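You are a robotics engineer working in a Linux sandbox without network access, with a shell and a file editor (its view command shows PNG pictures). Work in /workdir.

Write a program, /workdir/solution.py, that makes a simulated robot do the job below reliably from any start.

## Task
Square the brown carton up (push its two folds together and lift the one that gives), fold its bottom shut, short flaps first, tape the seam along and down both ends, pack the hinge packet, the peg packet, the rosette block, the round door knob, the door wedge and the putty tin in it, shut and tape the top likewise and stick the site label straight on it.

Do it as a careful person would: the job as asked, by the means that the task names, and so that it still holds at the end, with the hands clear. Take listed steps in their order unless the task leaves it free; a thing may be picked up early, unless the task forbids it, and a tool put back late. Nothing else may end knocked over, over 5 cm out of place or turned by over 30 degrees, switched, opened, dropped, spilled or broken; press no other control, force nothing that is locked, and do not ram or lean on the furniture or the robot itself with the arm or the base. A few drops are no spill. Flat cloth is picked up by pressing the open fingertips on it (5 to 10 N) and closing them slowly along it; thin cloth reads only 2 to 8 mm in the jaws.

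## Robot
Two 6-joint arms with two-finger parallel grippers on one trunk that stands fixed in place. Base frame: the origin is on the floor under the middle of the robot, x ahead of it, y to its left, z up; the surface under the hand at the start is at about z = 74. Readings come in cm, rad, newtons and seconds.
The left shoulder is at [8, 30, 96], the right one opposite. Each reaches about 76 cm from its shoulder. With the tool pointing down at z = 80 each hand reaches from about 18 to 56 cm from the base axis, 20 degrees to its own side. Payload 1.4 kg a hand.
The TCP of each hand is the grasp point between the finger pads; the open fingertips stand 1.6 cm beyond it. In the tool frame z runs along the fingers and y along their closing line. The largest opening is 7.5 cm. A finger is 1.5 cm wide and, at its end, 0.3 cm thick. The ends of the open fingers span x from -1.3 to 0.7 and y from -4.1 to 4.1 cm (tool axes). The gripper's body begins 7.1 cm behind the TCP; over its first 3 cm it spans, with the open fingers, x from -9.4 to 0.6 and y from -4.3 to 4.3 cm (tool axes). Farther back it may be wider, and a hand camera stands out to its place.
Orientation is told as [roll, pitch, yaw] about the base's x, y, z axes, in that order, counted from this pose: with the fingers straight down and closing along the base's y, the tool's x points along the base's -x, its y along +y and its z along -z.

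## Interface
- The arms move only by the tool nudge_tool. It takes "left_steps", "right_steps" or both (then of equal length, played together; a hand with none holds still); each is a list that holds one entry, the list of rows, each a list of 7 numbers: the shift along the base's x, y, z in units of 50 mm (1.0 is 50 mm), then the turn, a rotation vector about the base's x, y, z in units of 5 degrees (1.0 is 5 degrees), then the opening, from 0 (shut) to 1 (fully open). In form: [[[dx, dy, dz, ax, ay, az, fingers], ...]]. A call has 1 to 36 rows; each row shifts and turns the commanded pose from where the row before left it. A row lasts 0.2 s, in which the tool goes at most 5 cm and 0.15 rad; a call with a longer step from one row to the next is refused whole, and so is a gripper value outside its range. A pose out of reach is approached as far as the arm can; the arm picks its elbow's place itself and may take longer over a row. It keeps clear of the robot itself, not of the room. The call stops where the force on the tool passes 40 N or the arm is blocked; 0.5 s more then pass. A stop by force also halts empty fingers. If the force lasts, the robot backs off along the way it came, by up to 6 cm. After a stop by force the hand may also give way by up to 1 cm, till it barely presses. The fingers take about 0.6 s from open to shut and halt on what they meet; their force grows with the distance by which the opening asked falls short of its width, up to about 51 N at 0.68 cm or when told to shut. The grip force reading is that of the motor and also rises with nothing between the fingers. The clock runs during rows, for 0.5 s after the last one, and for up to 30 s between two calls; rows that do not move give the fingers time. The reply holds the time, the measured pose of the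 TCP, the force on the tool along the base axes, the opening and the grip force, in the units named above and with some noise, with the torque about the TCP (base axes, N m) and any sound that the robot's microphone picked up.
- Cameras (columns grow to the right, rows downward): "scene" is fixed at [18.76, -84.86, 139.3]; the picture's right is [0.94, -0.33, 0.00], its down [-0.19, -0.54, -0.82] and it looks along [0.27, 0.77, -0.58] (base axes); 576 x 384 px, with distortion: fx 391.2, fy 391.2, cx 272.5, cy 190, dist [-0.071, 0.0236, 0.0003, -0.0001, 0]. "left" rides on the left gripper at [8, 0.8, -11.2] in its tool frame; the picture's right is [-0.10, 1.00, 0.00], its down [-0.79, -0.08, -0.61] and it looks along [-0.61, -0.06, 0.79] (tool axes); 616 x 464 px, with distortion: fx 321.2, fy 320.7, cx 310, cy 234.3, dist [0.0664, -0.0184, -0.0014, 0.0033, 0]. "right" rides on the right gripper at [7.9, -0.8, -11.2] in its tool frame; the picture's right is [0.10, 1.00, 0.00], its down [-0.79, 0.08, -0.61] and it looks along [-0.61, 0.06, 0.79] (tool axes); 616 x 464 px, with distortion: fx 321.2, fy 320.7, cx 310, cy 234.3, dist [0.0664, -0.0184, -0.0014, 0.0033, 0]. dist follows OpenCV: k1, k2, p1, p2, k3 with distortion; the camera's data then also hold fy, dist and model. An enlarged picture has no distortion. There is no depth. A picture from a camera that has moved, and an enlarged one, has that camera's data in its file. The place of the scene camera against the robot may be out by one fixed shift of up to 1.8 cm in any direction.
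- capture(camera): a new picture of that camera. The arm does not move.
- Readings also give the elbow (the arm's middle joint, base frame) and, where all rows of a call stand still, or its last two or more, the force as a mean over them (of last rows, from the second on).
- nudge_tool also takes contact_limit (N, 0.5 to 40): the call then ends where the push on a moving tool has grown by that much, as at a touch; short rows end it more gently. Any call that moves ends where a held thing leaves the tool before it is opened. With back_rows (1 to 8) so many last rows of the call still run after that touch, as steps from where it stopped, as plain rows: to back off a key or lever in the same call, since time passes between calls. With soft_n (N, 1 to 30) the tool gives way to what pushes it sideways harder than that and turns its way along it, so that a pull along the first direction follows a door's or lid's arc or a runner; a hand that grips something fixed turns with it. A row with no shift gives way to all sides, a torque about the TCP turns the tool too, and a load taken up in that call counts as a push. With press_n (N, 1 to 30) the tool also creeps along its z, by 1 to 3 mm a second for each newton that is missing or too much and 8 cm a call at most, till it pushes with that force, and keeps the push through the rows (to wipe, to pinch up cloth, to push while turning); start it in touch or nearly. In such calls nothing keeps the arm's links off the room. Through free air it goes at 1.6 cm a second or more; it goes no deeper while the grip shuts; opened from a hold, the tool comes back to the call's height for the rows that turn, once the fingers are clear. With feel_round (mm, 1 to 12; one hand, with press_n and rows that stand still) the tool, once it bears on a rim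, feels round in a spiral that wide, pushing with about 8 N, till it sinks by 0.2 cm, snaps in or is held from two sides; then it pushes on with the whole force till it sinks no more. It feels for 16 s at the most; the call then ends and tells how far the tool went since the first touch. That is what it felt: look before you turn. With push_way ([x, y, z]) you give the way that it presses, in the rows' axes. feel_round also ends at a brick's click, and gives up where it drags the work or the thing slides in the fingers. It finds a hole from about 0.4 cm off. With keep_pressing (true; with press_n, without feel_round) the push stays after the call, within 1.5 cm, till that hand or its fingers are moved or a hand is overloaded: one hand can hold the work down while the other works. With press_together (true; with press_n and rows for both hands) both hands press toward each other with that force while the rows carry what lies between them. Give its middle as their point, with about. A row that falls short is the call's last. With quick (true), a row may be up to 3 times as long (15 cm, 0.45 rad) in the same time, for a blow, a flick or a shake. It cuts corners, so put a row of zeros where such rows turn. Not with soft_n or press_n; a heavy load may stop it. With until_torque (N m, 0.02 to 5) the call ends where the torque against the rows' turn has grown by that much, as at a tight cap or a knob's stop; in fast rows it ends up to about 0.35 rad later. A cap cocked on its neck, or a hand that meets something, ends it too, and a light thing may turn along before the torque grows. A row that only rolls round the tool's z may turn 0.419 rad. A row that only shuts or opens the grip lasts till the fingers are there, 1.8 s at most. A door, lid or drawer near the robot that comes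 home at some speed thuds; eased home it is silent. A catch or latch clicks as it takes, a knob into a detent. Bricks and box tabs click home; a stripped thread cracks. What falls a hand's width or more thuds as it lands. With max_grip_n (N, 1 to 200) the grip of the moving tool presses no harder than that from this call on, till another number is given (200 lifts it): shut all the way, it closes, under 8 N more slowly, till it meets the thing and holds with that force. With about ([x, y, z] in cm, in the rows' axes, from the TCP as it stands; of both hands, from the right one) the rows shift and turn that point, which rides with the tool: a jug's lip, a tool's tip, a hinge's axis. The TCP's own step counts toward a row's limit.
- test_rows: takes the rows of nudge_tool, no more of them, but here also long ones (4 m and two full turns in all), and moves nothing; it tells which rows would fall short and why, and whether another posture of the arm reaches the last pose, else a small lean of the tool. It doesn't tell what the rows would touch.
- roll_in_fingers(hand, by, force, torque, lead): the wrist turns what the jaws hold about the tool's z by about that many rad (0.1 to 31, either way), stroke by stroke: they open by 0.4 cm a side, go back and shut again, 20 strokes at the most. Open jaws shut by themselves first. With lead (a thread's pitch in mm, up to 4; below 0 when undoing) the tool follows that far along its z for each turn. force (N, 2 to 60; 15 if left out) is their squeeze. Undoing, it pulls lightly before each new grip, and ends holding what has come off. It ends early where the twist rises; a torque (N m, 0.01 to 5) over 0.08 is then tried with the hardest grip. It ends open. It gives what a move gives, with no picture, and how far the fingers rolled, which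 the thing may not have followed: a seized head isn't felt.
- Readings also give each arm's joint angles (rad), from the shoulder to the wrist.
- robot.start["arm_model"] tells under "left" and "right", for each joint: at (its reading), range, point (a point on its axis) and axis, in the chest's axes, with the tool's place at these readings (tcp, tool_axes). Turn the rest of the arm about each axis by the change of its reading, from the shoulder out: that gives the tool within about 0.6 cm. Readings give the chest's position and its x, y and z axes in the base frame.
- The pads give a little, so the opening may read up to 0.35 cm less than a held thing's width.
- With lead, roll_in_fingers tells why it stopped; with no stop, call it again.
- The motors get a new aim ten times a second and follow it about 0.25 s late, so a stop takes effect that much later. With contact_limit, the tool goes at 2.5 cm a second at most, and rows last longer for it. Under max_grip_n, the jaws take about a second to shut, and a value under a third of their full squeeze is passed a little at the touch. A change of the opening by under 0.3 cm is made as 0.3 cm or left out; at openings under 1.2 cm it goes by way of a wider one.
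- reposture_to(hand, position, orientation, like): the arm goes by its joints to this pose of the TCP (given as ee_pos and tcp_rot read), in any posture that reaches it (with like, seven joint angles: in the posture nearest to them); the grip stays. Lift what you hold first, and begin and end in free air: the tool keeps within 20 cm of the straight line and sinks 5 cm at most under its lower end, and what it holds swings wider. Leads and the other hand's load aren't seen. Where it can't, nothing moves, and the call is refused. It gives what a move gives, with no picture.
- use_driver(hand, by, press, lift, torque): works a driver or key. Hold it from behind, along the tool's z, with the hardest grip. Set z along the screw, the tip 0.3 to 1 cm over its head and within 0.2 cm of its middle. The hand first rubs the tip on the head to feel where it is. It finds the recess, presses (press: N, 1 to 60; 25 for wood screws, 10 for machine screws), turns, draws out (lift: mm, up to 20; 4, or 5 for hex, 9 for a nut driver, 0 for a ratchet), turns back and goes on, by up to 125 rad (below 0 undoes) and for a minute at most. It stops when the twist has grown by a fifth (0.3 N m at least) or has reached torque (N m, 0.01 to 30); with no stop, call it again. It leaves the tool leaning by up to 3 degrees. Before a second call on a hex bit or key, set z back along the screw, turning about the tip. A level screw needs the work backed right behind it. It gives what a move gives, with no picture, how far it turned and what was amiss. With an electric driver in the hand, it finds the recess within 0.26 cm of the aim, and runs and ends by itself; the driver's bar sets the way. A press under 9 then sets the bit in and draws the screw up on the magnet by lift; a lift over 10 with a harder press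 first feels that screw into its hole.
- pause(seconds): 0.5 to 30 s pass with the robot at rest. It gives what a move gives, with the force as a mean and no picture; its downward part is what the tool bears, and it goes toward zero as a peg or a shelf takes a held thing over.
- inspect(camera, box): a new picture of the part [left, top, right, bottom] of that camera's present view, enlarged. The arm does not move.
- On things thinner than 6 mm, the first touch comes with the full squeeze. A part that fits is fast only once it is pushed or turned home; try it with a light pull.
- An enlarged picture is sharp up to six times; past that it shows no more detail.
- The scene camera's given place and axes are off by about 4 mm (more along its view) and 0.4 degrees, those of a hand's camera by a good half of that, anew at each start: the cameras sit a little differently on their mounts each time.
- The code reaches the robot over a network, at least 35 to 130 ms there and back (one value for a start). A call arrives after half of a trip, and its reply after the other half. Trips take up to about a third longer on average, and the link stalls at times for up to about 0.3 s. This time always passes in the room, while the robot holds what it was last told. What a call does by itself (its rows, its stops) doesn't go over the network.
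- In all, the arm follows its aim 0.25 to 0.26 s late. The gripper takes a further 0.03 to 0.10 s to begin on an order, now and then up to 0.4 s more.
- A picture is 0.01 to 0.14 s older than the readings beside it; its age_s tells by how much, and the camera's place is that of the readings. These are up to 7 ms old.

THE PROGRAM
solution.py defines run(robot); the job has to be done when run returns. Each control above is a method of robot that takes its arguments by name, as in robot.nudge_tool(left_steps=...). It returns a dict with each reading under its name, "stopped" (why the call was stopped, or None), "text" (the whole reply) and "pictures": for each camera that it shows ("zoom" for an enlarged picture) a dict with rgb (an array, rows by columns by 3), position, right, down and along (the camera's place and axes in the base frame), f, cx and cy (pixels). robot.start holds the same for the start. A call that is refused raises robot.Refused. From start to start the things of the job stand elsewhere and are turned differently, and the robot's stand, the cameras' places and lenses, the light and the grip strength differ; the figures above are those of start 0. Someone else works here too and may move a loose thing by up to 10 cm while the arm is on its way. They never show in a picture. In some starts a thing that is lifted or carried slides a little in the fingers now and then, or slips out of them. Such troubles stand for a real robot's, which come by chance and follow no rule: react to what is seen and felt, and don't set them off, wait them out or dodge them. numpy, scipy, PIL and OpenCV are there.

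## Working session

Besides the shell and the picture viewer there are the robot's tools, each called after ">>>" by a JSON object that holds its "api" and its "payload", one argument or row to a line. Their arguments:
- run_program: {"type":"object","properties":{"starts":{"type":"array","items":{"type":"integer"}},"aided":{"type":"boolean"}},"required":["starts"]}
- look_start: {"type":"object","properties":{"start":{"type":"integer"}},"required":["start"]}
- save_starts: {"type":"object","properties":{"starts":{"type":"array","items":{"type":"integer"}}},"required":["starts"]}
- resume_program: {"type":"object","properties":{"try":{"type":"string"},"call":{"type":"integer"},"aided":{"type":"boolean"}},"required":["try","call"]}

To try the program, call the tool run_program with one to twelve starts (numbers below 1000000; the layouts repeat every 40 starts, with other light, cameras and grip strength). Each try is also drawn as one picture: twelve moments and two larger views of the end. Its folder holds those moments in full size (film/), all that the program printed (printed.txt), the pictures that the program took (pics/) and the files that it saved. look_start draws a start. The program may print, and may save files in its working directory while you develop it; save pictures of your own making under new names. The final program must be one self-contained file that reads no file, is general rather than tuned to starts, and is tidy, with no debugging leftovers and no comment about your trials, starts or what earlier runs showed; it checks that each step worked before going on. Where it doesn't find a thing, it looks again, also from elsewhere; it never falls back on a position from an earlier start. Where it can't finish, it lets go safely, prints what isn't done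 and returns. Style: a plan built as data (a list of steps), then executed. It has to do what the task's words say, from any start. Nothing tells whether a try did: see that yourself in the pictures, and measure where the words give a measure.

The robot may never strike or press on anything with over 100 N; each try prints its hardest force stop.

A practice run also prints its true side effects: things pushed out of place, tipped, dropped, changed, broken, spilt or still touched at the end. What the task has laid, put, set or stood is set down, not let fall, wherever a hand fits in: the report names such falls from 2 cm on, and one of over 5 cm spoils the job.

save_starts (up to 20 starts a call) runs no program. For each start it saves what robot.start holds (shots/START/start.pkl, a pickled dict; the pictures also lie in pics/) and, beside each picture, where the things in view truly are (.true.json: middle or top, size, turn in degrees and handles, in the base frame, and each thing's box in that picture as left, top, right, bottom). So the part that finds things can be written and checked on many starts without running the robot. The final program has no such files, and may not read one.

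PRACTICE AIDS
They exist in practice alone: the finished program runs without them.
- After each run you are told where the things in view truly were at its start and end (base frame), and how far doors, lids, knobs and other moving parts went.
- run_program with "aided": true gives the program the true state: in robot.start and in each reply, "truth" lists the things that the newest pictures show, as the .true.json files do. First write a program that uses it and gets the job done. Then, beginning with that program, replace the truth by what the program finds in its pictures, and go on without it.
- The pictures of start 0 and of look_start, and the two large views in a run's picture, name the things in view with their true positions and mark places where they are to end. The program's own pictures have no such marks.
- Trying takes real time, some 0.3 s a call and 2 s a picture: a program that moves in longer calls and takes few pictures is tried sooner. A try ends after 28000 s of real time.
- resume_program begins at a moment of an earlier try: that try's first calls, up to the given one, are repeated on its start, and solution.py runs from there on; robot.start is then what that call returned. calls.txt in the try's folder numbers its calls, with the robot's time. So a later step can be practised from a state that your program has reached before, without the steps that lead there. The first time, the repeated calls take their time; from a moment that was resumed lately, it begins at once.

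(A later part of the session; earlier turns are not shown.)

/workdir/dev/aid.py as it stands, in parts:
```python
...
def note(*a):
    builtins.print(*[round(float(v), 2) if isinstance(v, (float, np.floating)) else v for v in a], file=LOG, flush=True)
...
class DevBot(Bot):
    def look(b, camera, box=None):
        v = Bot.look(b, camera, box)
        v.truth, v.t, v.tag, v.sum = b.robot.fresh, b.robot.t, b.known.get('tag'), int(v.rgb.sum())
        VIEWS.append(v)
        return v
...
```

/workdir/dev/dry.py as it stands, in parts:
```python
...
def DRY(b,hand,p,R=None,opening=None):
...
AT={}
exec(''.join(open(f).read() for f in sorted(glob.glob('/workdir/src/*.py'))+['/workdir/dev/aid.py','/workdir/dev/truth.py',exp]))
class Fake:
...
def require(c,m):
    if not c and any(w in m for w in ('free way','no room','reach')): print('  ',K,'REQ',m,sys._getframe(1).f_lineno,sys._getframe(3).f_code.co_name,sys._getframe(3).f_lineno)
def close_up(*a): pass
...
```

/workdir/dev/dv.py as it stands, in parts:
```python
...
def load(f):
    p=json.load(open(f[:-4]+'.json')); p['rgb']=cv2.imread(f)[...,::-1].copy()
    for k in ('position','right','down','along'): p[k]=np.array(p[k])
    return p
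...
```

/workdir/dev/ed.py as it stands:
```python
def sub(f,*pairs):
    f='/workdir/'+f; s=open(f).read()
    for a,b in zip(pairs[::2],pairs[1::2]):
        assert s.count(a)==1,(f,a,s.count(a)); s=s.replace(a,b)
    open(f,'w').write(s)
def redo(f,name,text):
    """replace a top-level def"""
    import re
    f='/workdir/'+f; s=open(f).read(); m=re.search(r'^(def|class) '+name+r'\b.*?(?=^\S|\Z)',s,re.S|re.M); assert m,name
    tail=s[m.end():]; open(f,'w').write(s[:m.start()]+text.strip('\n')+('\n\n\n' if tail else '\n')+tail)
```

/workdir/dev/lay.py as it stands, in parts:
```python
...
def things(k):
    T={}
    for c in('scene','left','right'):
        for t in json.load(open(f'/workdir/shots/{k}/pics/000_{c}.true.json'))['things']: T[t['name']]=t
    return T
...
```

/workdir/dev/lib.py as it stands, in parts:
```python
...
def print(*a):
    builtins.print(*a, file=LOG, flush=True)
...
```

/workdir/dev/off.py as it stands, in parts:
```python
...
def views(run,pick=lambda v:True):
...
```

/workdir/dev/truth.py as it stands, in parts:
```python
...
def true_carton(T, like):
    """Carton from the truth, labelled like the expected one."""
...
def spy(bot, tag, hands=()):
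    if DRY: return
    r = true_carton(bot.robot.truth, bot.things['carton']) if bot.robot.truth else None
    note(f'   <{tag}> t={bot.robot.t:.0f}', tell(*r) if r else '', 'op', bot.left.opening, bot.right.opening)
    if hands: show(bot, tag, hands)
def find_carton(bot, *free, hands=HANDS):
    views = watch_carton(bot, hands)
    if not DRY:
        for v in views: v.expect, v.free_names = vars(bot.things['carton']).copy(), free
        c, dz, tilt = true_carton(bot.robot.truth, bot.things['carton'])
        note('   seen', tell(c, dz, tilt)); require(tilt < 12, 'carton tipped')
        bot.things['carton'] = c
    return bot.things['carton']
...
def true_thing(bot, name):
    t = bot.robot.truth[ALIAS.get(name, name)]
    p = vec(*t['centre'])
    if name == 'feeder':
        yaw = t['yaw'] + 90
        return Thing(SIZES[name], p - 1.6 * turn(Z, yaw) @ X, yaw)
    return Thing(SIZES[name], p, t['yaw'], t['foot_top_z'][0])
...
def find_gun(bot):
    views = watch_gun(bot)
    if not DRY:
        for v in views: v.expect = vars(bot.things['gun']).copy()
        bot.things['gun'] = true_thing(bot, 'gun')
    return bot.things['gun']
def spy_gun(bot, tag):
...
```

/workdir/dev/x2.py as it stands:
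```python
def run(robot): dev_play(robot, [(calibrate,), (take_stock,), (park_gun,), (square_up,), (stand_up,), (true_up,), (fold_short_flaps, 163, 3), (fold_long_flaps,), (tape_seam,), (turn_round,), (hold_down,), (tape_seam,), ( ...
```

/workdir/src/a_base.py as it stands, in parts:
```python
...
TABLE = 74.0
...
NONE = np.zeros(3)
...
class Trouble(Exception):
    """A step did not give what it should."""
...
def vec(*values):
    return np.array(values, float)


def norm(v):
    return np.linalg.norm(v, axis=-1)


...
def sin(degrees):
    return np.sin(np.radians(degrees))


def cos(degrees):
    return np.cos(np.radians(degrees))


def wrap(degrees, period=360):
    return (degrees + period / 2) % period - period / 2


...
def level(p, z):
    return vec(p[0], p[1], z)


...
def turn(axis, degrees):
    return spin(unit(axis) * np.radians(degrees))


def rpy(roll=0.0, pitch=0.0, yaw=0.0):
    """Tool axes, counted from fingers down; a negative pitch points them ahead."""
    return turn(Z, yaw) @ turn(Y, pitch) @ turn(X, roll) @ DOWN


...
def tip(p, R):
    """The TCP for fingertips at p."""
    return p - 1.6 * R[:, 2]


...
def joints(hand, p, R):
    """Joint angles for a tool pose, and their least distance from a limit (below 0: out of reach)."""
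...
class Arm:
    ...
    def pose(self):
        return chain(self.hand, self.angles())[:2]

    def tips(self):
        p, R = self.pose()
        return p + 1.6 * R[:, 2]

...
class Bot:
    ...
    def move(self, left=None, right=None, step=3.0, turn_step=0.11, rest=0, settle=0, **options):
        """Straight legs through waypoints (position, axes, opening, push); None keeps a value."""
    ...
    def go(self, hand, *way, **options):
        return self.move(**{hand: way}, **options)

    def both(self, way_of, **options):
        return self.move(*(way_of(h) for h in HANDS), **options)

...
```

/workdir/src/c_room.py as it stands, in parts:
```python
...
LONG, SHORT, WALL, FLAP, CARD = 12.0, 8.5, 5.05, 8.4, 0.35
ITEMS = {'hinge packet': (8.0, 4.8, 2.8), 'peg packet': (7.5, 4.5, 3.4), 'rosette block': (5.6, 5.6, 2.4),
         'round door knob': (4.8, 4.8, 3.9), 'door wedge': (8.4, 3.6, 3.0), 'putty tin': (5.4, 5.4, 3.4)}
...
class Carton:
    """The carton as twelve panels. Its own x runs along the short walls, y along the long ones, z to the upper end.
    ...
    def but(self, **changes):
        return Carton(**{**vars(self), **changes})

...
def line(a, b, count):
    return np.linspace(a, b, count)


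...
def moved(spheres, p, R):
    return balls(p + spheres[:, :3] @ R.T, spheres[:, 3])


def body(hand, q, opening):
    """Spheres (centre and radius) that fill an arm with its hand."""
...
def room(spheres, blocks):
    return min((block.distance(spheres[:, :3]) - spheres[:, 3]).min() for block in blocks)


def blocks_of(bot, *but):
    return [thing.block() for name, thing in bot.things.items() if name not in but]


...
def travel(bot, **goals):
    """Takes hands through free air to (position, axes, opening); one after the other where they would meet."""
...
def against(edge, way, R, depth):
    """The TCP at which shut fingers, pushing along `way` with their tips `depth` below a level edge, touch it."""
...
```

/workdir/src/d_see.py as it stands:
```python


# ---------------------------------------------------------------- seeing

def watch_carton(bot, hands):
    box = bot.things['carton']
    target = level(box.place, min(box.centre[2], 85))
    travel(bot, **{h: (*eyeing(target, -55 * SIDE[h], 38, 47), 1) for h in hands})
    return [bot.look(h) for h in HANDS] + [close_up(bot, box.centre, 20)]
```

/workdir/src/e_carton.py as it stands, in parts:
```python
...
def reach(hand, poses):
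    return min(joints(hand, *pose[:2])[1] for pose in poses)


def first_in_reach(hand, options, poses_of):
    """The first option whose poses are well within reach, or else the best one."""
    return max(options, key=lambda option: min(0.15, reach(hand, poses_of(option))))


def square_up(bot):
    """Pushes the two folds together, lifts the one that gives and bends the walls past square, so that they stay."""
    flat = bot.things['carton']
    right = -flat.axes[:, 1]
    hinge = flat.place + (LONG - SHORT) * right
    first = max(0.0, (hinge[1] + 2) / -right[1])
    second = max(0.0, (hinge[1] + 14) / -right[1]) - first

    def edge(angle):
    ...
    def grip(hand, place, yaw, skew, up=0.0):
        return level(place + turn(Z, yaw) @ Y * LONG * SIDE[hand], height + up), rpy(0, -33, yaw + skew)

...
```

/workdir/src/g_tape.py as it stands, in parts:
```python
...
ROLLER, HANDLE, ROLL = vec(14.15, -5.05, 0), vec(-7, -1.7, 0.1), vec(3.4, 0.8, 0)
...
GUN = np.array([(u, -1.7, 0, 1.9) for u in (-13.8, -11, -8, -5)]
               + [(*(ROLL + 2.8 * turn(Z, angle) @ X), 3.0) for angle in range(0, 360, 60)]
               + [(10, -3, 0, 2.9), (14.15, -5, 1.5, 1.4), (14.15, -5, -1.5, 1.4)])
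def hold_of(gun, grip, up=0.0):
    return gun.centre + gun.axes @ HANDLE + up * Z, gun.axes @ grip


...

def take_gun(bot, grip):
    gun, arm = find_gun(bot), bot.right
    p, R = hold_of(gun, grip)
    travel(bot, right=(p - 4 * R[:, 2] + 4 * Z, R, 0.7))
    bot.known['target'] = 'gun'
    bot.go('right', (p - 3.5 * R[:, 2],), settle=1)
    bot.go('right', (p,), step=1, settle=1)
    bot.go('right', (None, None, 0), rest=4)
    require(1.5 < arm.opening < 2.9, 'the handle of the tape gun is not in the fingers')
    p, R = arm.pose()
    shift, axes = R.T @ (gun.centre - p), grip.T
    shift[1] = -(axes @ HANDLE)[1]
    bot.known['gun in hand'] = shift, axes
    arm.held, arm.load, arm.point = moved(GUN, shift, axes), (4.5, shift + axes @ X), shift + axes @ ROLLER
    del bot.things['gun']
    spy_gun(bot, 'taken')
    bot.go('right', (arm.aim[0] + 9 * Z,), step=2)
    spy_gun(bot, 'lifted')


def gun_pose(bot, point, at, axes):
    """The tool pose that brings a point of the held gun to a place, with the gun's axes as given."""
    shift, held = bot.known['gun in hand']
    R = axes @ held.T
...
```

```bash
cd /workdir; ls runs | tail -12
```

```text
057_start3
057_start4
057_start5
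057_start6
057_start7
057_start8
057_start9
058_start0
058_start1
058_start5
059_start4
060_start9
```

```bash
cd /workdir && cat > tmp/q.py <<'E'
import sys; sys.path.insert(0,'/workdir/dev')
from off import *
for k in range(20):
    T={}
    for c in('scene','left','right'):
        for t in json.load(open(f'/workdir/shots/{k}/pics/000_{c}.true.json'))['things']: T[t['name']]=t
    for d in sorted(glob.glob(f'/workdir/runs/*_start{k}/views.pkl'))[:1]:
        for v in pickle.load(open(d,'rb'))['views'][:22]: T.update({n:t for n,t in v['truth'].items() if n not in T})
    c=T['brown carton']; flat=Carton(vec(*c['centre'])+8.5*turn(Z,c['yaw'])@X,c['yaw']+90,-90,-88)
    F=turn(Z,flat.yaw); s=''
    for n in ITEMS:
        if n in T:
            p=(vec(*T[n]['centre'])-flat.place)@F
            s+=f" {n.split()[-2][:3]}({p[0]:.0f},{p[1]-20.5:.0f})"
    print(k,flat.place[:2].round(),round(flat.yaw),s)
E
python3 tmp/q.py
```

```text
0 [44. -4.] 0  hin(-8,12) peg(-11,25) ros(19,-4) doo(3,14) doo(16,7) put(20,20)
1 [53. -1.] 8  hin(8,15) peg(-6,11) ros(10,5) doo(23,5) doo(19,17) put(2,31)
2 [54. 10.] 0  hin(-1,6) peg(-11,24) ros(-11,15) doo(8,7) doo(2,24) put(18,18)
3 [42.  3.] -9  hin(-12,8) peg(-13,22) ros(19,-15) doo(-1,17) doo(2,25) put(14,22)
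4 [44.  0.] 0  hin(-10,6) peg(11,25) ros(1,24) doo(20,19) doo(-13,22) put(18,-8)
5 [47. 19.] 4  hin(7,17) peg(-14,9) ros(-7,22) doo(-5,8) doo(6,7) put(22,-0)
6 [45.  7.] 6  hin(5,8) peg(25,21) ros(22,-15) doo(5,20) doo(15,2) put(17,12)
7 [38. 16.] 0  hin(12,5) peg(-11,14) ros(19,-6) doo(20,19) doo(-10,26) put(-2,8)
8 [45. -1.] 23  hin(18,28) peg(37,12) ros(31,-10) doo(7,9) doo(20,-2) put(22,10)
9 [50. 14.] 2  hin(-8,7) peg(25,12) ros(5,17) doo(-3,24) doo(16,4) put(17,21)
10 [40.  6.] 7  hin(1,7) peg(23,9) ros(10,15) doo(24,-13) doo(23,-27) put(1,19)
11 [50. 12.] -10  hin(-14,5) peg(-13,20) ros(-2,6) doo(-4,15) doo(12,11) put(11,22)
12 [41. -1.] 18  hin(-4,11) peg(11,18) ros(5,6) doo(28,17) doo(20,-2) put(18,10)
13 [44. -8.] -4  hin(-8,11) peg(-15,22) ros(15,24) doo(2,12) doo(-2,21) put(13,11)
14 [54.  1.] 7  hin(-23,-14) peg(5,29) ros(-18,19) doo(-17,9) doo(-8,11) put(-12,27)
15 [44.  7.] 21  hin(2,14) peg(16,24) ros(15,13) doo(24,9) doo(18,2) put(29,20)
16 [45.  5.] 21  hin(2,7) peg(24,15) ros(16,26) doo(23,6) doo(11,13) put(34,2)
17 [41.  2.] 27  hin(9,5) peg(7,19) ros(17,22) doo(27,-16) doo(26,-4) put(32,6)
18 [43. 10.] 3  hin(7,17) peg(-2,7) ros(5,29) doo(24,24) doo(-7,22) put(20,1)
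19 [44. 15.] 16  hin(1,6) peg(5,16) ros(15,7) doo(25,5) doo(36,-1) put(17,21)
```

```bash
cd /workdir && cat > tmp/e.py <<'E'
import sys; sys.path.insert(0,'/workdir/dev')
from ed import *
redo('src/e_carton.py','square_up','''
def backstop(bot, shifts):
    """Where and how the left fingertips stand against the left fold of the lying carton, clear of the items."""
    box = bot.things['carton']
    right, blocks = -box.axes[:, 1], blocks_of(bot, 'carton')
    fold = box.place - (LONG - SHORT * sin(box.skew) + 0.8) * right

    def merit(option):
        stop, R = option
        free = min(room(body('left', joints('left', tip(stop + up * Z, R), R)[0], 0), blocks) for up in (0, 3))
        return min(free, 0.3) + 10 * min(0.15, reach('left', [(tip(stop + shift * right + 6 * Z, R), R) for shift in shifts]))

    return max(((fold + aside * box.axes[:, 2], rpy(roll, pitch, box.yaw))
                for aside in (0, 2, -2) for roll in (-25, -19) for pitch in (0, -10, -20, -30)), key=merit)


def ridge(hinge, right, angle):
    """The upper edge of the right wall, raised about its hinge."""
    return hinge + (2 * SHORT * cos(angle) - 0.5) * right + (2 * SHORT * sin(angle) + 0.7) * Z


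def open_fold(bot):
    """Pushes the two folds of the flat carton together and lifts the one that gives."""
    def plan():
        flat = bot.things['carton']
        right = -flat.axes[:, 1]
        hinge = flat.place + (LONG - SHORT) * right
        shift = max(0.0, (hinge[1] + 2) / -right[1])
        stop, RL = backstop(bot, (0, shift))
        fold = hinge + (2 * SHORT + 1.1) * right
        RR = first_in_reach('right', [rpy(-5, pitch, flat.yaw) for pitch in range(-20, -50, -5)],
                            lambda R: [(tip(fold + 6 * Z, R), R), (ridge(hinge, right, 88) + (shift + 1.5) * right, R)])
        return dict(left=(tip(stop + 6 * Z, RL), RL, 1), right=(tip(fold + 7 * Z, RR), RR, 1)), right, shift, stop, fold

    hover, right, shift, stop, fold = approach(bot, 'carton', plan)
    RL, RR = hover['left'][1], hover['right'][1]
    bot.both(lambda h: [(*hover[h][:2], 0)], rest=2)
    bot.move([(tip(stop + 1.2 * Z, RL),)], [(tip(fold + 1.2 * Z, RR),)], step=1.5, settle=1)
    bot.move([(tip(stop, RL),), (None, None, None, -5 * Z)], [(tip(fold, RR),), (None, None, None, -2 * Z)], step=0.4, rest=1)
    note('touch', bot.left.tips() - stop, bot.right.tips() - fold)
    fold = level(fold, bot.right.tips()[2] + 0.4)
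    bot.go('right', (tip(fold, RR), None, None, NONE), (tip(fold - 2.5 * right, RR),), (None, None, None, -4 * right), step=0.5)
    note('fold', bot.right.tips() - fold)
    fold = fold + right * ((bot.right.tips() - fold) @ right)
    hinge = level(fold - 2 * SHORT * right, TABLE)

    def hold(push):
        return None, None, None, push * right - 5 * Z

    def lift(angle, depth, push, shift=0.0):
        return against(ridge(hinge, right, angle), -right, RR, depth) + shift * right, None, None, -push * right

    bot.move([hold(6), hold(6), hold(17)], [(tip(fold, RR), None, None, -9 * right), (tip(fold + 1.8 * Z, RR),),
                                            (None, None, None, -21 * right)], step=0.5)
    spy(bot, 'pop')
    bot.move([hold(11), hold(5), hold(3)], [lift(12, 0.7, 14), lift(25, 1.2, 7), lift(40, 2, 4)], step=1.5)
    spy(bot, '40')
    stages = ((60, 0.4), (75, 0.75), (88, 1.0))
    bot.move([(tip(stop + 0.9 * Z + shift * share * right, RL), None, None, 2 * right) for share in (0, 0.4, 0.75, 1)],
             [()] + [lift(angle, 2.5, 2.5, shift * share) for angle, share in stages], step=1.5)
    hinge = hinge + shift * right
    spy(bot, '88')
    bot.go('right', *[lift(angle, 2.5, 0) for angle in (70, 50, 35, 22)], step=2)
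    bot.move([(tip(stop + (shift - 1) * right + up * Z, RL), None, None, NONE) for up in (1, 7)],
             [(lift(22, 2.5, 0, 2)[0] + up * Z,) for up in (0, 6)], step=2)
    bot.things['carton'] = bot.things['carton'].but(place=hinge - (LONG - SHORT * cos(21)) * right, skew=-69)
    require(find_carton(bot, 'skew').skew > -78, 'the fold has not given')


def bend_open(bot):
    """Takes the raised fold between the open fingers and bends the walls past square, so that they stay."""
    box = bot.things['carton']
    right, start = -box.axes[:, 1], 90 + box.skew
    hinge = box.place + (LONG - SHORT * cos(start)) * right
    shift = max(0.0, (hinge[1] + 14) / -right[1])

    def prong(angle, R, up=0.0):
        inward = right * 2.5 / np.tan(np.radians(max(angle, 60)))
        return tip(ridge(hinge, right, angle) + (up - 2.5) * Z - inward + 2.5 * R[:, 1], R)

    stop, RL = backstop(bot, (0, shift))
    RR = first_in_reach('right', [rpy(30, pitch, box.yaw) for pitch in range(-18, -50, -6)],
                        lambda R: [(prong(90, R), R), (prong(139, R) + shift * right, R)])
    travel(bot, left=(tip(stop + 6 * Z, RL), RL, 0), right=(prong(start, RR, 4) + 3.2 * right, RR, 5 / 7.5))
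    bot.move([(tip(stop + 0.6 * Z, RL),)], [(prong(start, RR) + 3.2 * right,)], step=1.5, settle=1)
    bot.go('right', *[(prong(angle, RR), None, None, -2.5 * right - 2 * Z * (angle > 50)) for angle in line(start, 90, 5)], step=1.5)
    spy(bot, '90')
    hinge, stop = hinge + shift * right, stop + shift * right + 0.9 * Z
    bot.move([(tip(stop, RL), None, None, 2 * right)], [(prong(90, RR),)], step=1.5)
    bot.go('right', (prong(97, RR), None, None, -1.5 * right - 6 * Z), step=1)
    spy(bot, 'press')
    bot.go('left', (tip(stop + Z - 4 * right, RL), None, None, NONE), (tip(stop + 10 * Z - 9 * right, RL),),
           (tip(stop + 22 * Z - 14 * right - 8 * X, RL),))
    bot.go('right', *[(prong(angle, RR), None, None, -right - 6 * Z) for angle in (110, 122, 135, 139)], step=1.5, rest=1)
    spy(bot, '139')
    bot.go('right', *[(prong(angle, RR, 0.3), None, None, NONE) for angle in (125, 110, 95, 80)], step=1)
    bot.go('right', (prong(72, RR, 1),), (prong(72, RR, 6) + 3 * right,), step=2)
    bot.things['carton'] = box.but(place=hinge - (LONG - 1.5) * right, skew=-10)
    require(find_carton(bot, 'skew').skew > -30, 'the carton has not stayed open')
''')
redo('src/g_tape.py','take_gun','''
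def take_gun(bot, grip):
    def plan():
        p, R = hold_of(bot.things['gun'], grip)
        return dict(right=(p - 5 * R[:, 2] + 2 * Z, R, 1)), p, R

    find_gun(bot)
    _, p, R = approach(bot, 'gun', plan)
    gun, arm = bot.things['gun'], bot.right
    bot.known['target'] = 'gun'
    bot.go('right', (p - 3.5 * R[:, 2], R, 0.8), settle=1)
    bot.go('right', (p,), step=1, settle=1)
    bot.go('right', (None, None, 0), rest=4)
    require(1.5 < arm.opening < 2.9, 'the handle of the tape gun is not in the fingers')
    p, R = arm.pose()
    shift, axes = R.T @ (gun.centre - p), grip.T
    shift[1] = -(axes @ HANDLE)[1]
    bot.known['gun in hand'] = shift, axes
    arm.held, arm.load, arm.point = moved(GUN, shift, axes), (4.5, shift + axes @ X), shift + axes @ ROLLER
    del bot.things['gun']
    spy_gun(bot, 'taken')
    bot.go('right', (arm.aim[0] + 9 * Z,), step=2)
''')
open('/workdir/src/d_see.py','a').write('''

def approach(bot, name, plan):
    """Takes the hands to where the plan has them hover, and looks once more; follows a thing that has been moved."""
    for _ in range(4):
        before, hover = bot.things[name], plan()[0]
        travel(bot, **hover)
        after = look_again(bot, name, list(hover))
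        if norm(after.centre - before.centre) < 1.5 and abs(wrap(after.yaw - before.yaw)) < 12:
            return plan()
    raise Trouble(f'the {name} does not stay in one place')
''')
open('/workdir/dev/truth.py','a').write('''def look_again(bot, name, hands):
    views = [bot.look(h) for h in hands] + [close_up(bot, bot.things[name].centre, 22)]
    if not DRY:
        old = bot.things[name]
        for v in views: v.expect, v.free_names = vars(old).copy(), ('again', name)
        bot.things[name] = true_carton(bot.robot.truth, old)[0] if name == 'carton' else true_thing(bot, name)
        if norm(old.centre - bot.things[name].centre) > .7: note('   MOVED', name, bot.things[name].centre - old.centre)
    return bot.things[name]
''')
sub('dev/x2.py','(square_up,)','(open_fold,), (bend_open,)')
E
python3 tmp/e.py && python3 dev/dry.py dev/x2.py 0 1 2 5 7 8 && dev/b.sh dev/x2.py
```

```text
  0 turn_round: platform 0.2 r [ 24. -13.  84.] Lswivel:14
  1 fold_long_flaps: margin -0.01 r [ 54.  -9. 100.] q=[ 10.  60.  20.  88.  31. -77.] Lfold_long_flaps:18
  2 open_fold: margin 0.03 r [ 36. -63.  92.] q=[ -55.   45.   57.   86.   56. -104.] Ltravel:15<approach | hinge packet -0.7 l [51. 32. 76.] Lopen_fold:37
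  5 open_fold: margin 0.03 r [48.  4. 85.] q=[ 41.  70.  23.  74. 106.  36.] Lopen_fold:34
  5 lay_over: feeder 0.6 r [ 43. -16.  83.] Lclasp:19
  5 turn_round: platform 0.4 r [ 24. -11.  84.] Lswivel:14
  7 open_fold: putty tin 0.6 l [38. 37. 76.] Lopen_fold:17
  7 stand_up: platform -0.6 l [26. -4. 91.] Lstand_up:21
  7 fold_long_flaps: margin -0.02 l [36.  8. 96.] q=[ 11.  43.  82.  89.   9. -59.] Lfold_long_flaps:22
  7 lay_over: feeder 0.6 r [ 43. -16.  83.] Lclasp:19
  7 turn_round: platform 0.5 r [ 24. -10.  84.] Lswivel:14
  8 open_fold: round door knob 0.7 l [36. 19. 75.] Lopen_fold:17
  8 bend_open: margin -0.12 r [ 52. -19.  97.] q=[  3.  61.  19.  95.  56. -23.] Lbend_open:27
  8 turn_round: platform 0.6 r [ 25. -13.  84.] Lswivel:14
t 631
```

>>> {"api": "run_program", "payload": {
  "starts": [0,1,5,8],
  "aided": true
}}

```text
start 0: the program ran to its end; ended at 132 s after 87 calls; force stops 0; side effects: none; picture: runs/061_start0/film.png
truly, at the start (base frame, cm): brown carton middle [43.5, 4.0, 74.2], turned -90.0 degrees; hinge packet middle [35.1, 28.1, 75.4], turned -179.0 degrees; brown carton inside top [39.0, 4.0, 82.8], turned -90.0 degrees; peg packet middle [32.9, 41.0, 75.7], turned -21.0 degrees; rosette block middle [62.6, 12.4, 75.2], turned -23.0 degrees; round door knob middle [46.6, 30.4, 75.9], turned 103.0 degrees; door wedge middle [59.4, 23.2, 75.5], turned -88.0 degrees; putty tin middle [63.4, 35.5, 75.7], turned -34.0 degrees; site label middle [42.0, -50.0, 81.5], turned -90.0 degrees; brown carton back bottom flap middle [34.1, -13.0, 75.2], turned to 0.0 degrees (shut 90.0, open 0.0); brown carton front bottom flap middle [34.1, 4.0, 74.2], turned to 0.0 degrees (shut 90.0, open 0.0); brown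 carton left bottom flap middle [34.5, 7.5, 74.9], turned to 0.0 degrees (shut 90.0, open 0.0); brown carton right bottom flap middle [34.5, -16.5, 74.5], turned to -0.0 degrees (shut 90.0, open 0.0); brown carton back wall middle [43.5, -13.0, 75.2], turned to 178.0 degrees (shut 90.0, open 0.0); brown carton left wall middle [43.5, 7.5, 74.9], turned to 2.0 degrees (shut 90.0, open 0.0); brown carton right wall middle [43.5, -16.5, 74.5], turned to 2.0 degrees (shut 90.0, open 0.0)
truly, at the end (base frame, cm): brown carton middle [46.0, -1.7, 74.2], turned -96.0 degrees; hinge packet middle [35.1, 28.1, 75.4], turned -179.0 degrees; peg packet middle [32.9, 41.0, 75.7], turned -21.0 degrees; rosette block middle [62.6, 12.4, 75.2], turned -23.0 degrees; round door knob middle [46.6, 30.4, 75.9], turned 103.0 degrees; door wedge middle [59.4, 23.2, 75.5], turned -88.0 degrees; putty tin middle [63.4, 35.5, 75.7], turned -34.0 degrees; site label middle [42.0, -50.0, 81.5], turned -90.0 degrees; brown carton back bottom flap middle [35.6, -11.2, 87.7], turned to 1.7 degrees (shut 90.0, open 0.0); brown carton back wall middle [44.9, -12.2, 87.8], turned to 128.8 degrees (shut 90.0, open 0.0); brown carton left bottom flap middle [37.8, 6.1, 81.1], turned to 0.0 degrees (shut 90.0, open 0.0); brown carton right bottom flap middle [35.2, -18.1, 80.8], turned to -0.8 degrees (shut 90.0, open 0.0); brown carton left wall middle [46.8, 5.1, 81.1], turned to 51.2 degrees (shut 90.0, open 0.0); brown carton front bottom flap middle [36.7, -0.7, 74.2], turned to 0.2 degrees (shut 90.0, open 0.0); brown carton right wall middle [44.2, -19.0, 80.9], turned to 51.2 degrees (shut 90.0, open 0.0); brown carton back top flap middle [54.2, -13.2, 87.8], turned to 0.0 degrees (shut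 90.0, open 0.0)
truly, parts that move: brown carton back bottom flap turns from 90 (shut) to 0 (open) degrees: 0 at the start, 0 to 8.1 on the way, 1.7 at the end; brown carton front bottom flap turns from 90 (shut) to 0 (open) degrees: 0 at the start, 0 to 0.2 on the way, 0.2 at the end; brown carton left bottom flap turns from 90 (shut) to 0 (open) degrees: 0 at the start, 0 to 0 on the way, 0 at the end; brown carton right bottom flap turns from 90 (shut) to 0 (open) degrees: -0 at the start, -0.8 to -0 on the way, -0.8 at the end; brown carton back wall turns from 90 (shut) to 0 (open) degrees: 178 at the start, 45 to 178 on the way, 128.8 at the end; brown carton left wall turns from 90 (shut) to 0 (open) degrees: 2 at the start, 2 to 92.7 on the way, 51.2 at the end; brown carton right wall turns from 90 (shut) to 0 (open) degrees: 2 at the start, 2 to 135 on the way, 51.2 at the end; brown carton back top flap turns from 90 (shut) to 0 (open) degrees: 0 at the start, 0 to 0 on the way, 0 at the end

start 1: the program ran to its end; ended at 105 s after 70 calls; force stops 0; side effects: none; picture: runs/061_start1/film.png
truly, at the start (base frame, cm): brown carton middle [51.4, 7.5, 74.2], turned -82.0 degrees; hinge packet middle [55.8, 35.1, 75.4], turned 174.0 degrees; brown carton inside top [47.0, 6.9, 82.8], turned -82.0 degrees; peg packet middle [41.8, 29.2, 75.7], turned 12.0 degrees; rosette block middle [58.8, 25.9, 75.2], turned -161.0 degrees; round door knob middle [71.4, 27.9, 75.9], turned -109.0 degrees; door wedge middle [66.3, 39.3, 75.5], turned -24.0 degrees; putty tin middle [47.2, 49.9, 75.7], turned 116.0 degrees; site label middle [51.7, -48.6, 81.5], turned -111.0 degrees; brown carton front bottom flap middle [42.1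, 6.2, 74.2], turned to 0.0 degrees (shut 90.0, open 0.0); brown carton back bottom flap middle [44.5, -10.6, 75.2], turned to 0.0 degrees (shut 90.0, open 0.0); brown carton left bottom flap middle [42.0, 9.8, 74.9], turned to 0.0 degrees (shut 90.0, open 0.0); brown carton right bottom flap middle [45.4, -14.0, 74.5], turned to -0.0 degrees (shut 90.0, open 0.0); brown carton back wall middle [53.8, -9.3, 75.2], turned to 178.0 degrees (shut 90.0, open 0.0); brown carton left wall middle [50.9, 11.0, 74.9], turned to 2.0 degrees (shut 90.0, open 0.0); brown carton front top flap middle [60.7, 8.8, 74.2], turned to 0.0 degrees (shut 90.0, open 0.0)
truly, at the end (base frame, cm): hinge packet middle [55.7, 37.2, 75.4], turned -169.0 degrees; brown carton inside top [45.9, 17.3, 82.8], turned -88.0 degrees; peg packet middle [42.1, 31.3, 75.7], turned 4.0 degrees; rosette block middle [59.8, 32.4, 75.2], turned -176.0 degrees; round door knob middle [71.4, 27.9, 75.9], turned -109.0 degrees; door wedge middle [66.3, 39.3, 75.5], turned -24.0 degrees; putty tin middle [47.2, 49.9, 75.7], turned 116.0 degrees; site label middle [51.7, -48.6, 81.5], turned -111.0 degrees; brown carton left bottom flap middle [41.2, 20.7, 74.9], turned to -0.0 degrees (shut 90.0, open 0.0); brown carton front bottom flap middle [41.0, 17.2, 74.2], turned to 0.1 degrees (shut 90.0, open 0.0); brown carton left wall middle [50.2, 21.0, 74.9], turned to 2.0 degrees (shut 90.0, open 0.0); blue tape gun middle [39.3, -37.1, 76.9], turned 45.0 degrees; brown carton back bottom flap middle [41.5, 0.2, 75.2], turned to 0.1 degrees (shut 90.0, open 0.0); brown carton left top flap middle [59.2, 21.3, 74.9], turned to -0.1 degrees (shut 90.0, open 0.0); brown carton right wall middle [51.0, -3.1,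 74.5], turned to 2.0 degrees (shut 90.0, open 0.0); brown carton back wall middle [50.9, 0.5, 75.2], turned to 178.0 degrees (shut 90.0, open 0.0)
truly, parts that move: brown carton front bottom flap turns from 90 (shut) to 0 (open) degrees: 0 at the start, 0 to 0.1 on the way, 0.1 at the end; brown carton back bottom flap turns from 90 (shut) to 0 (open) degrees: 0 at the start, 0 to 0.1 on the way, 0.1 at the end; brown carton left bottom flap turns from 90 (shut) to 0 (open) degrees: 0 at the start, 0 to 0 on the way, -0 at the end; brown carton right bottom flap turns from 90 (shut) to 0 (open) degrees: -0 at the start, -0 to -0 on the way, -0 at the end; brown carton back wall turns from 90 (shut) to 0 (open) degrees: 178 at the start, 178 to 178 on the way, 178 at the end; brown carton left wall turns from 90 (shut) to 0 (open) degrees: 2 at the start, 2 to 2 on the way, 2 at the end; brown carton front top flap turns from 90 (shut) to 0 (open) degrees: 0 at the start, 0 to 0.1 on the way, 0.1 at the end; brown carton left top flap turns from 90 (shut) to 0 (open) degrees: 0 at the start, -0.1 to 0 on the way, -0.1 at the end

start 5: the program ran to its end; ended at 87 s after 62 calls; force stops 0; side effects: site carton is still touched; picture: runs/061_start5/film.png
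truly, at the start (base frame, cm): brown carton middle [46.5, 27.8, 74.2], turned -86.0 degrees; hinge packet middle [51.2, 57.0, 75.4], turned 30.0 degrees; brown carton inside top [42.1, 27.4, 82.8], turned -86.0 degrees; peg packet middle [31.3, 47.6, 75.7], turned -11.0 degrees; rosette block middle [37.3, 61.1, 75.2], turned -152.0 degrees; round door knob middle [40.0, 46.9, 75.9], turned -90.0 degrees; door wedge middle [51.2, 46.8, 75.5], turned 162.0 degrees; putty tin middle [67.3, 41.1, 75.7], turned 4.0 degrees; site label middle [41.3, -31.4, 81.5], turned -93.0 degrees; brown carton back bottom flap middle [38.4, 10.1, 75.2], turned to 0.0 degrees (shut 90.0, open 0.0); brown carton back wall middle [47.7, 10.8, 75.2], turned to 178.0 degrees (shut 90.0, open 0.0); blue tape gun middle [46.8, -11.6, 76.9], turned -4.0 degrees; brown carton front bottom flap middle [37.2, 27.1, 74.2], turned to 0.0 degrees (shut 90.0, open 0.0); brown carton left bottom flap middle [37.3, 30.6, 74.9], turned to 0.0 degrees (shut 90.0, open 0.0); brown carton back top flap middle [57.1, 11.5, 75.2], turned to 0.0 degrees (shut 90.0, open 0.0); brown carton left wall middle [46.3, 31.3, 74.9], turned to 2.0 degrees (shut 90.0, open 0.0)
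truly, at the end (base frame, cm): brown carton middle [46.4, 23.5, 74.2], turned -83.0 degrees; hinge packet middle [51.2, 57.0, 75.4], turned 30.0 degrees; brown carton inside top [42.0, 22.9, 82.8], turned -83.0 degrees; peg packet middle [31.3, 47.6, 75.7], turned -11.0 degrees; rosette block middle [37.3, 61.1, 75.2], turned -152.0 degrees; round door knob middle [40.0, 46.9, 75.9], turned -90.0 degrees; door wedge middle [51.2, 46.8, 75.5], turned 162.0 degrees; putty tin middle [67.3, 41.1, 75.7], turned 4.0 degrees; brown carton left wall middle [46.0, 27.0, 74.9], turned to 2.0 degrees (shut 90.0, open 0.0); brown carton front bottom flap middle [37.1, 22.3, 74.2], turned to 0.1 degrees (shut 90.0, open 0.0); brown carton left bottom flap middle [37.1, 25.8, 74.9], turned to 0.0 degrees (shut 90.0, open 0.0); brown carton back wall middle [48.6, 6.7, 75.2], turned to 178.0 degrees (shut 90.0, open 0.0); brown carton left top flap middle [54.9, 28.1, 74.9], turned to 0.0 degrees (shut 90.0, open 0.0); brown carton back bottom flap middle [39.3, 5.4, 75.2], turned to 0.0 degrees (shut 90.0, open 0.0); brown carton front top flap middle [55.7, 24.7, 74.2], turned to 0.1 degrees (shut 90.0, open 0.0); brown carton back top flap middle [57.9, 7.9, 75.2], turned to 0.0 degrees (shut 90.0, open 0.0)
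truly, parts that move: brown carton back bottom flap turns from 90 (shut) to 0 (open) degrees: 0 at the start, 0 to 0 on the way, 0 at the end; brown carton back wall turns from 90 (shut) to 0 (open) degrees: 178 at the start, 178 to 178 on the way, 178 at the end; brown carton front bottom flap turns from 90 (shut) to 0 (open) degrees: 0 at the start, 0 to 0.1 on the way, 0.1 at the end; brown carton left bottom flap turns from 90 (shut) to 0 (open) degrees: 0 at the start, 0 to 0 on the way, 0 at the end; brown carton back top flap turns from 90 (shut) to 0 (open) degrees: 0 at the start, 0 to 0 on the way, 0 at the end; brown carton left wall turns from 90 (shut) to 0 (open) degrees: 2 at the start, 2 to 2 on the way, 2 at the end; brown carton left top flap turns from 90 (shut) to 0 (open) degrees: 0 at the start, 0 to 0 on the way, 0 at the end; brown carton front top flap turns from 90 (shut) to 0 (open) degrees: 0 at the start, 0 to 0.1 on the way, 0.1 at the end

start 8: the program ran to its end; ended at 134 s after 87 calls; force stops 0; side effects: none; picture: runs/061_start8/film.png
truly, at the start (base frame, cm): brown carton middle [41.5, 6.6, 74.2], turned -67.0 degrees; hinge packet middle [42.3, 50.1, 75.4], turned 174.0 degrees; brown carton inside top [37.3, 4.8, 82.8], turned -67.0 degrees; peg packet middle [66.0, 43.5, 75.7], turned 177.0 degrees; rosette block middle [69.8, 20.3, 75.2], turned -83.0 degrees; round door knob middle [39.8, 28.2, 75.9], turned -7.0 degrees; door wedge middle [56.5, 23.7, 75.5], turned 175.0 degrees; putty tin middle [52.8, 35.6, 75.7], turned 32.0 degrees; site label middle [47.9, -48.6, 81.5], turned -82.0 degrees; brown carton front bottom flap middle [32.8, 2.9, 74.2], turned to 0.0 degrees (shut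 90.0, open 0.0); brown carton left bottom flap middle [31.8, 6.3, 74.9], turned to 0.0 degrees (shut 90.0, open 0.0); brown carton back bottom flap middle [39.4, -12.7, 75.2], turned to 0.0 degrees (shut 90.0, open 0.0); brown carton left wall middle [40.1, 9.8, 74.9], turned to 2.0 degrees (shut 90.0, open 0.0); brown carton left top flap middle [48.4, 13.3, 74.9], turned to 0.0 degrees (shut 90.0, open 0.0); brown carton back wall middle [48.0, -9.1, 75.2], turned to 178.0 degrees (shut 90.0, open 0.0); brown carton front top flap middle [50.1, 10.2, 74.2], turned to 0.0 degrees (shut 90.0, open 0.0)
truly, at the end (base frame, cm): brown carton middle [45.9, -1.3, 74.2], turned -70.0 degrees; hinge packet middle [42.3, 50.1, 75.4], turned 174.0 degrees; peg packet middle [66.0, 43.5, 75.7], turned 177.0 degrees; rosette block middle [69.8, 20.3, 75.2], turned -83.0 degrees; round door knob middle [39.8, 28.2, 75.9], turned -7.0 degrees; door wedge middle [56.5, 23.7, 75.5], turned 175.0 degrees; putty tin middle [52.8, 35.6, 75.7], turned 32.0 degrees; site label middle [47.9, -48.6, 81.5], turned -82.0 degrees; brown carton back bottom flap middle [40.5, -13.9, 88.1], turned to 1.6 degrees (shut 90.0, open 0.0); brown carton back wall middle [49.3, -10.7, 88.3], turned to 126.3 degrees (shut 90.0, open 0.0); brown carton left bottom flap middle [35.1, 2.4, 81.3], turned to 0.0 degrees (shut 90.0, open 0.0); brown carton left wall middle [43.5, 5.5, 81.3], turned to 53.7 degrees (shut 90.0, open 0.0); brown carton right bottom flap middle [43.3, -20.5, 81.1], turned to -0.7 degrees (shut 90.0, open 0.0); brown carton front bottom flap middle [37.1, -4.4, 74.2], turned to 0.8 degrees (shut 90.0, open 0.0); brown carton back top flap middle [58.1, -7.5, 88.3], turned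 to 0.0 degrees (shut 90.0, open 0.0); brown carton right wall middle [51.7, -17.4, 81.1], turned to 53.7 degrees (shut 90.0, open 0.0)
truly, parts that move: brown carton front bottom flap turns from 90 (shut) to 0 (open) degrees: 0 at the start, 0 to 0.8 on the way, 0.8 at the end; brown carton left bottom flap turns from 90 (shut) to 0 (open) degrees: 0 at the start, 0 to 0 on the way, 0 at the end; brown carton back bottom flap turns from 90 (shut) to 0 (open) degrees: 0 at the start, 0 to 9.1 on the way, 1.6 at the end; brown carton left wall turns from 90 (shut) to 0 (open) degrees: 2 at the start, 2 to 92.2 on the way, 53.7 at the end; brown carton left top flap turns from 90 (shut) to 0 (open) degrees: 0 at the start, 0 to 4.2 on the way, 1.2 at the end; brown carton back wall turns from 90 (shut) to 0 (open) degrees: 178 at the start, 45 to 178 on the way, 126.3 at the end; brown carton front top flap turns from 90 (shut) to 0 (open) degrees: 0 at the start, 0 to 0 on the way, 0 at the end; brown carton right wall turns from 90 (shut) to 0 (open) degrees: 2 at the start, 2 to 135 on the way, 53.7 at the end
```

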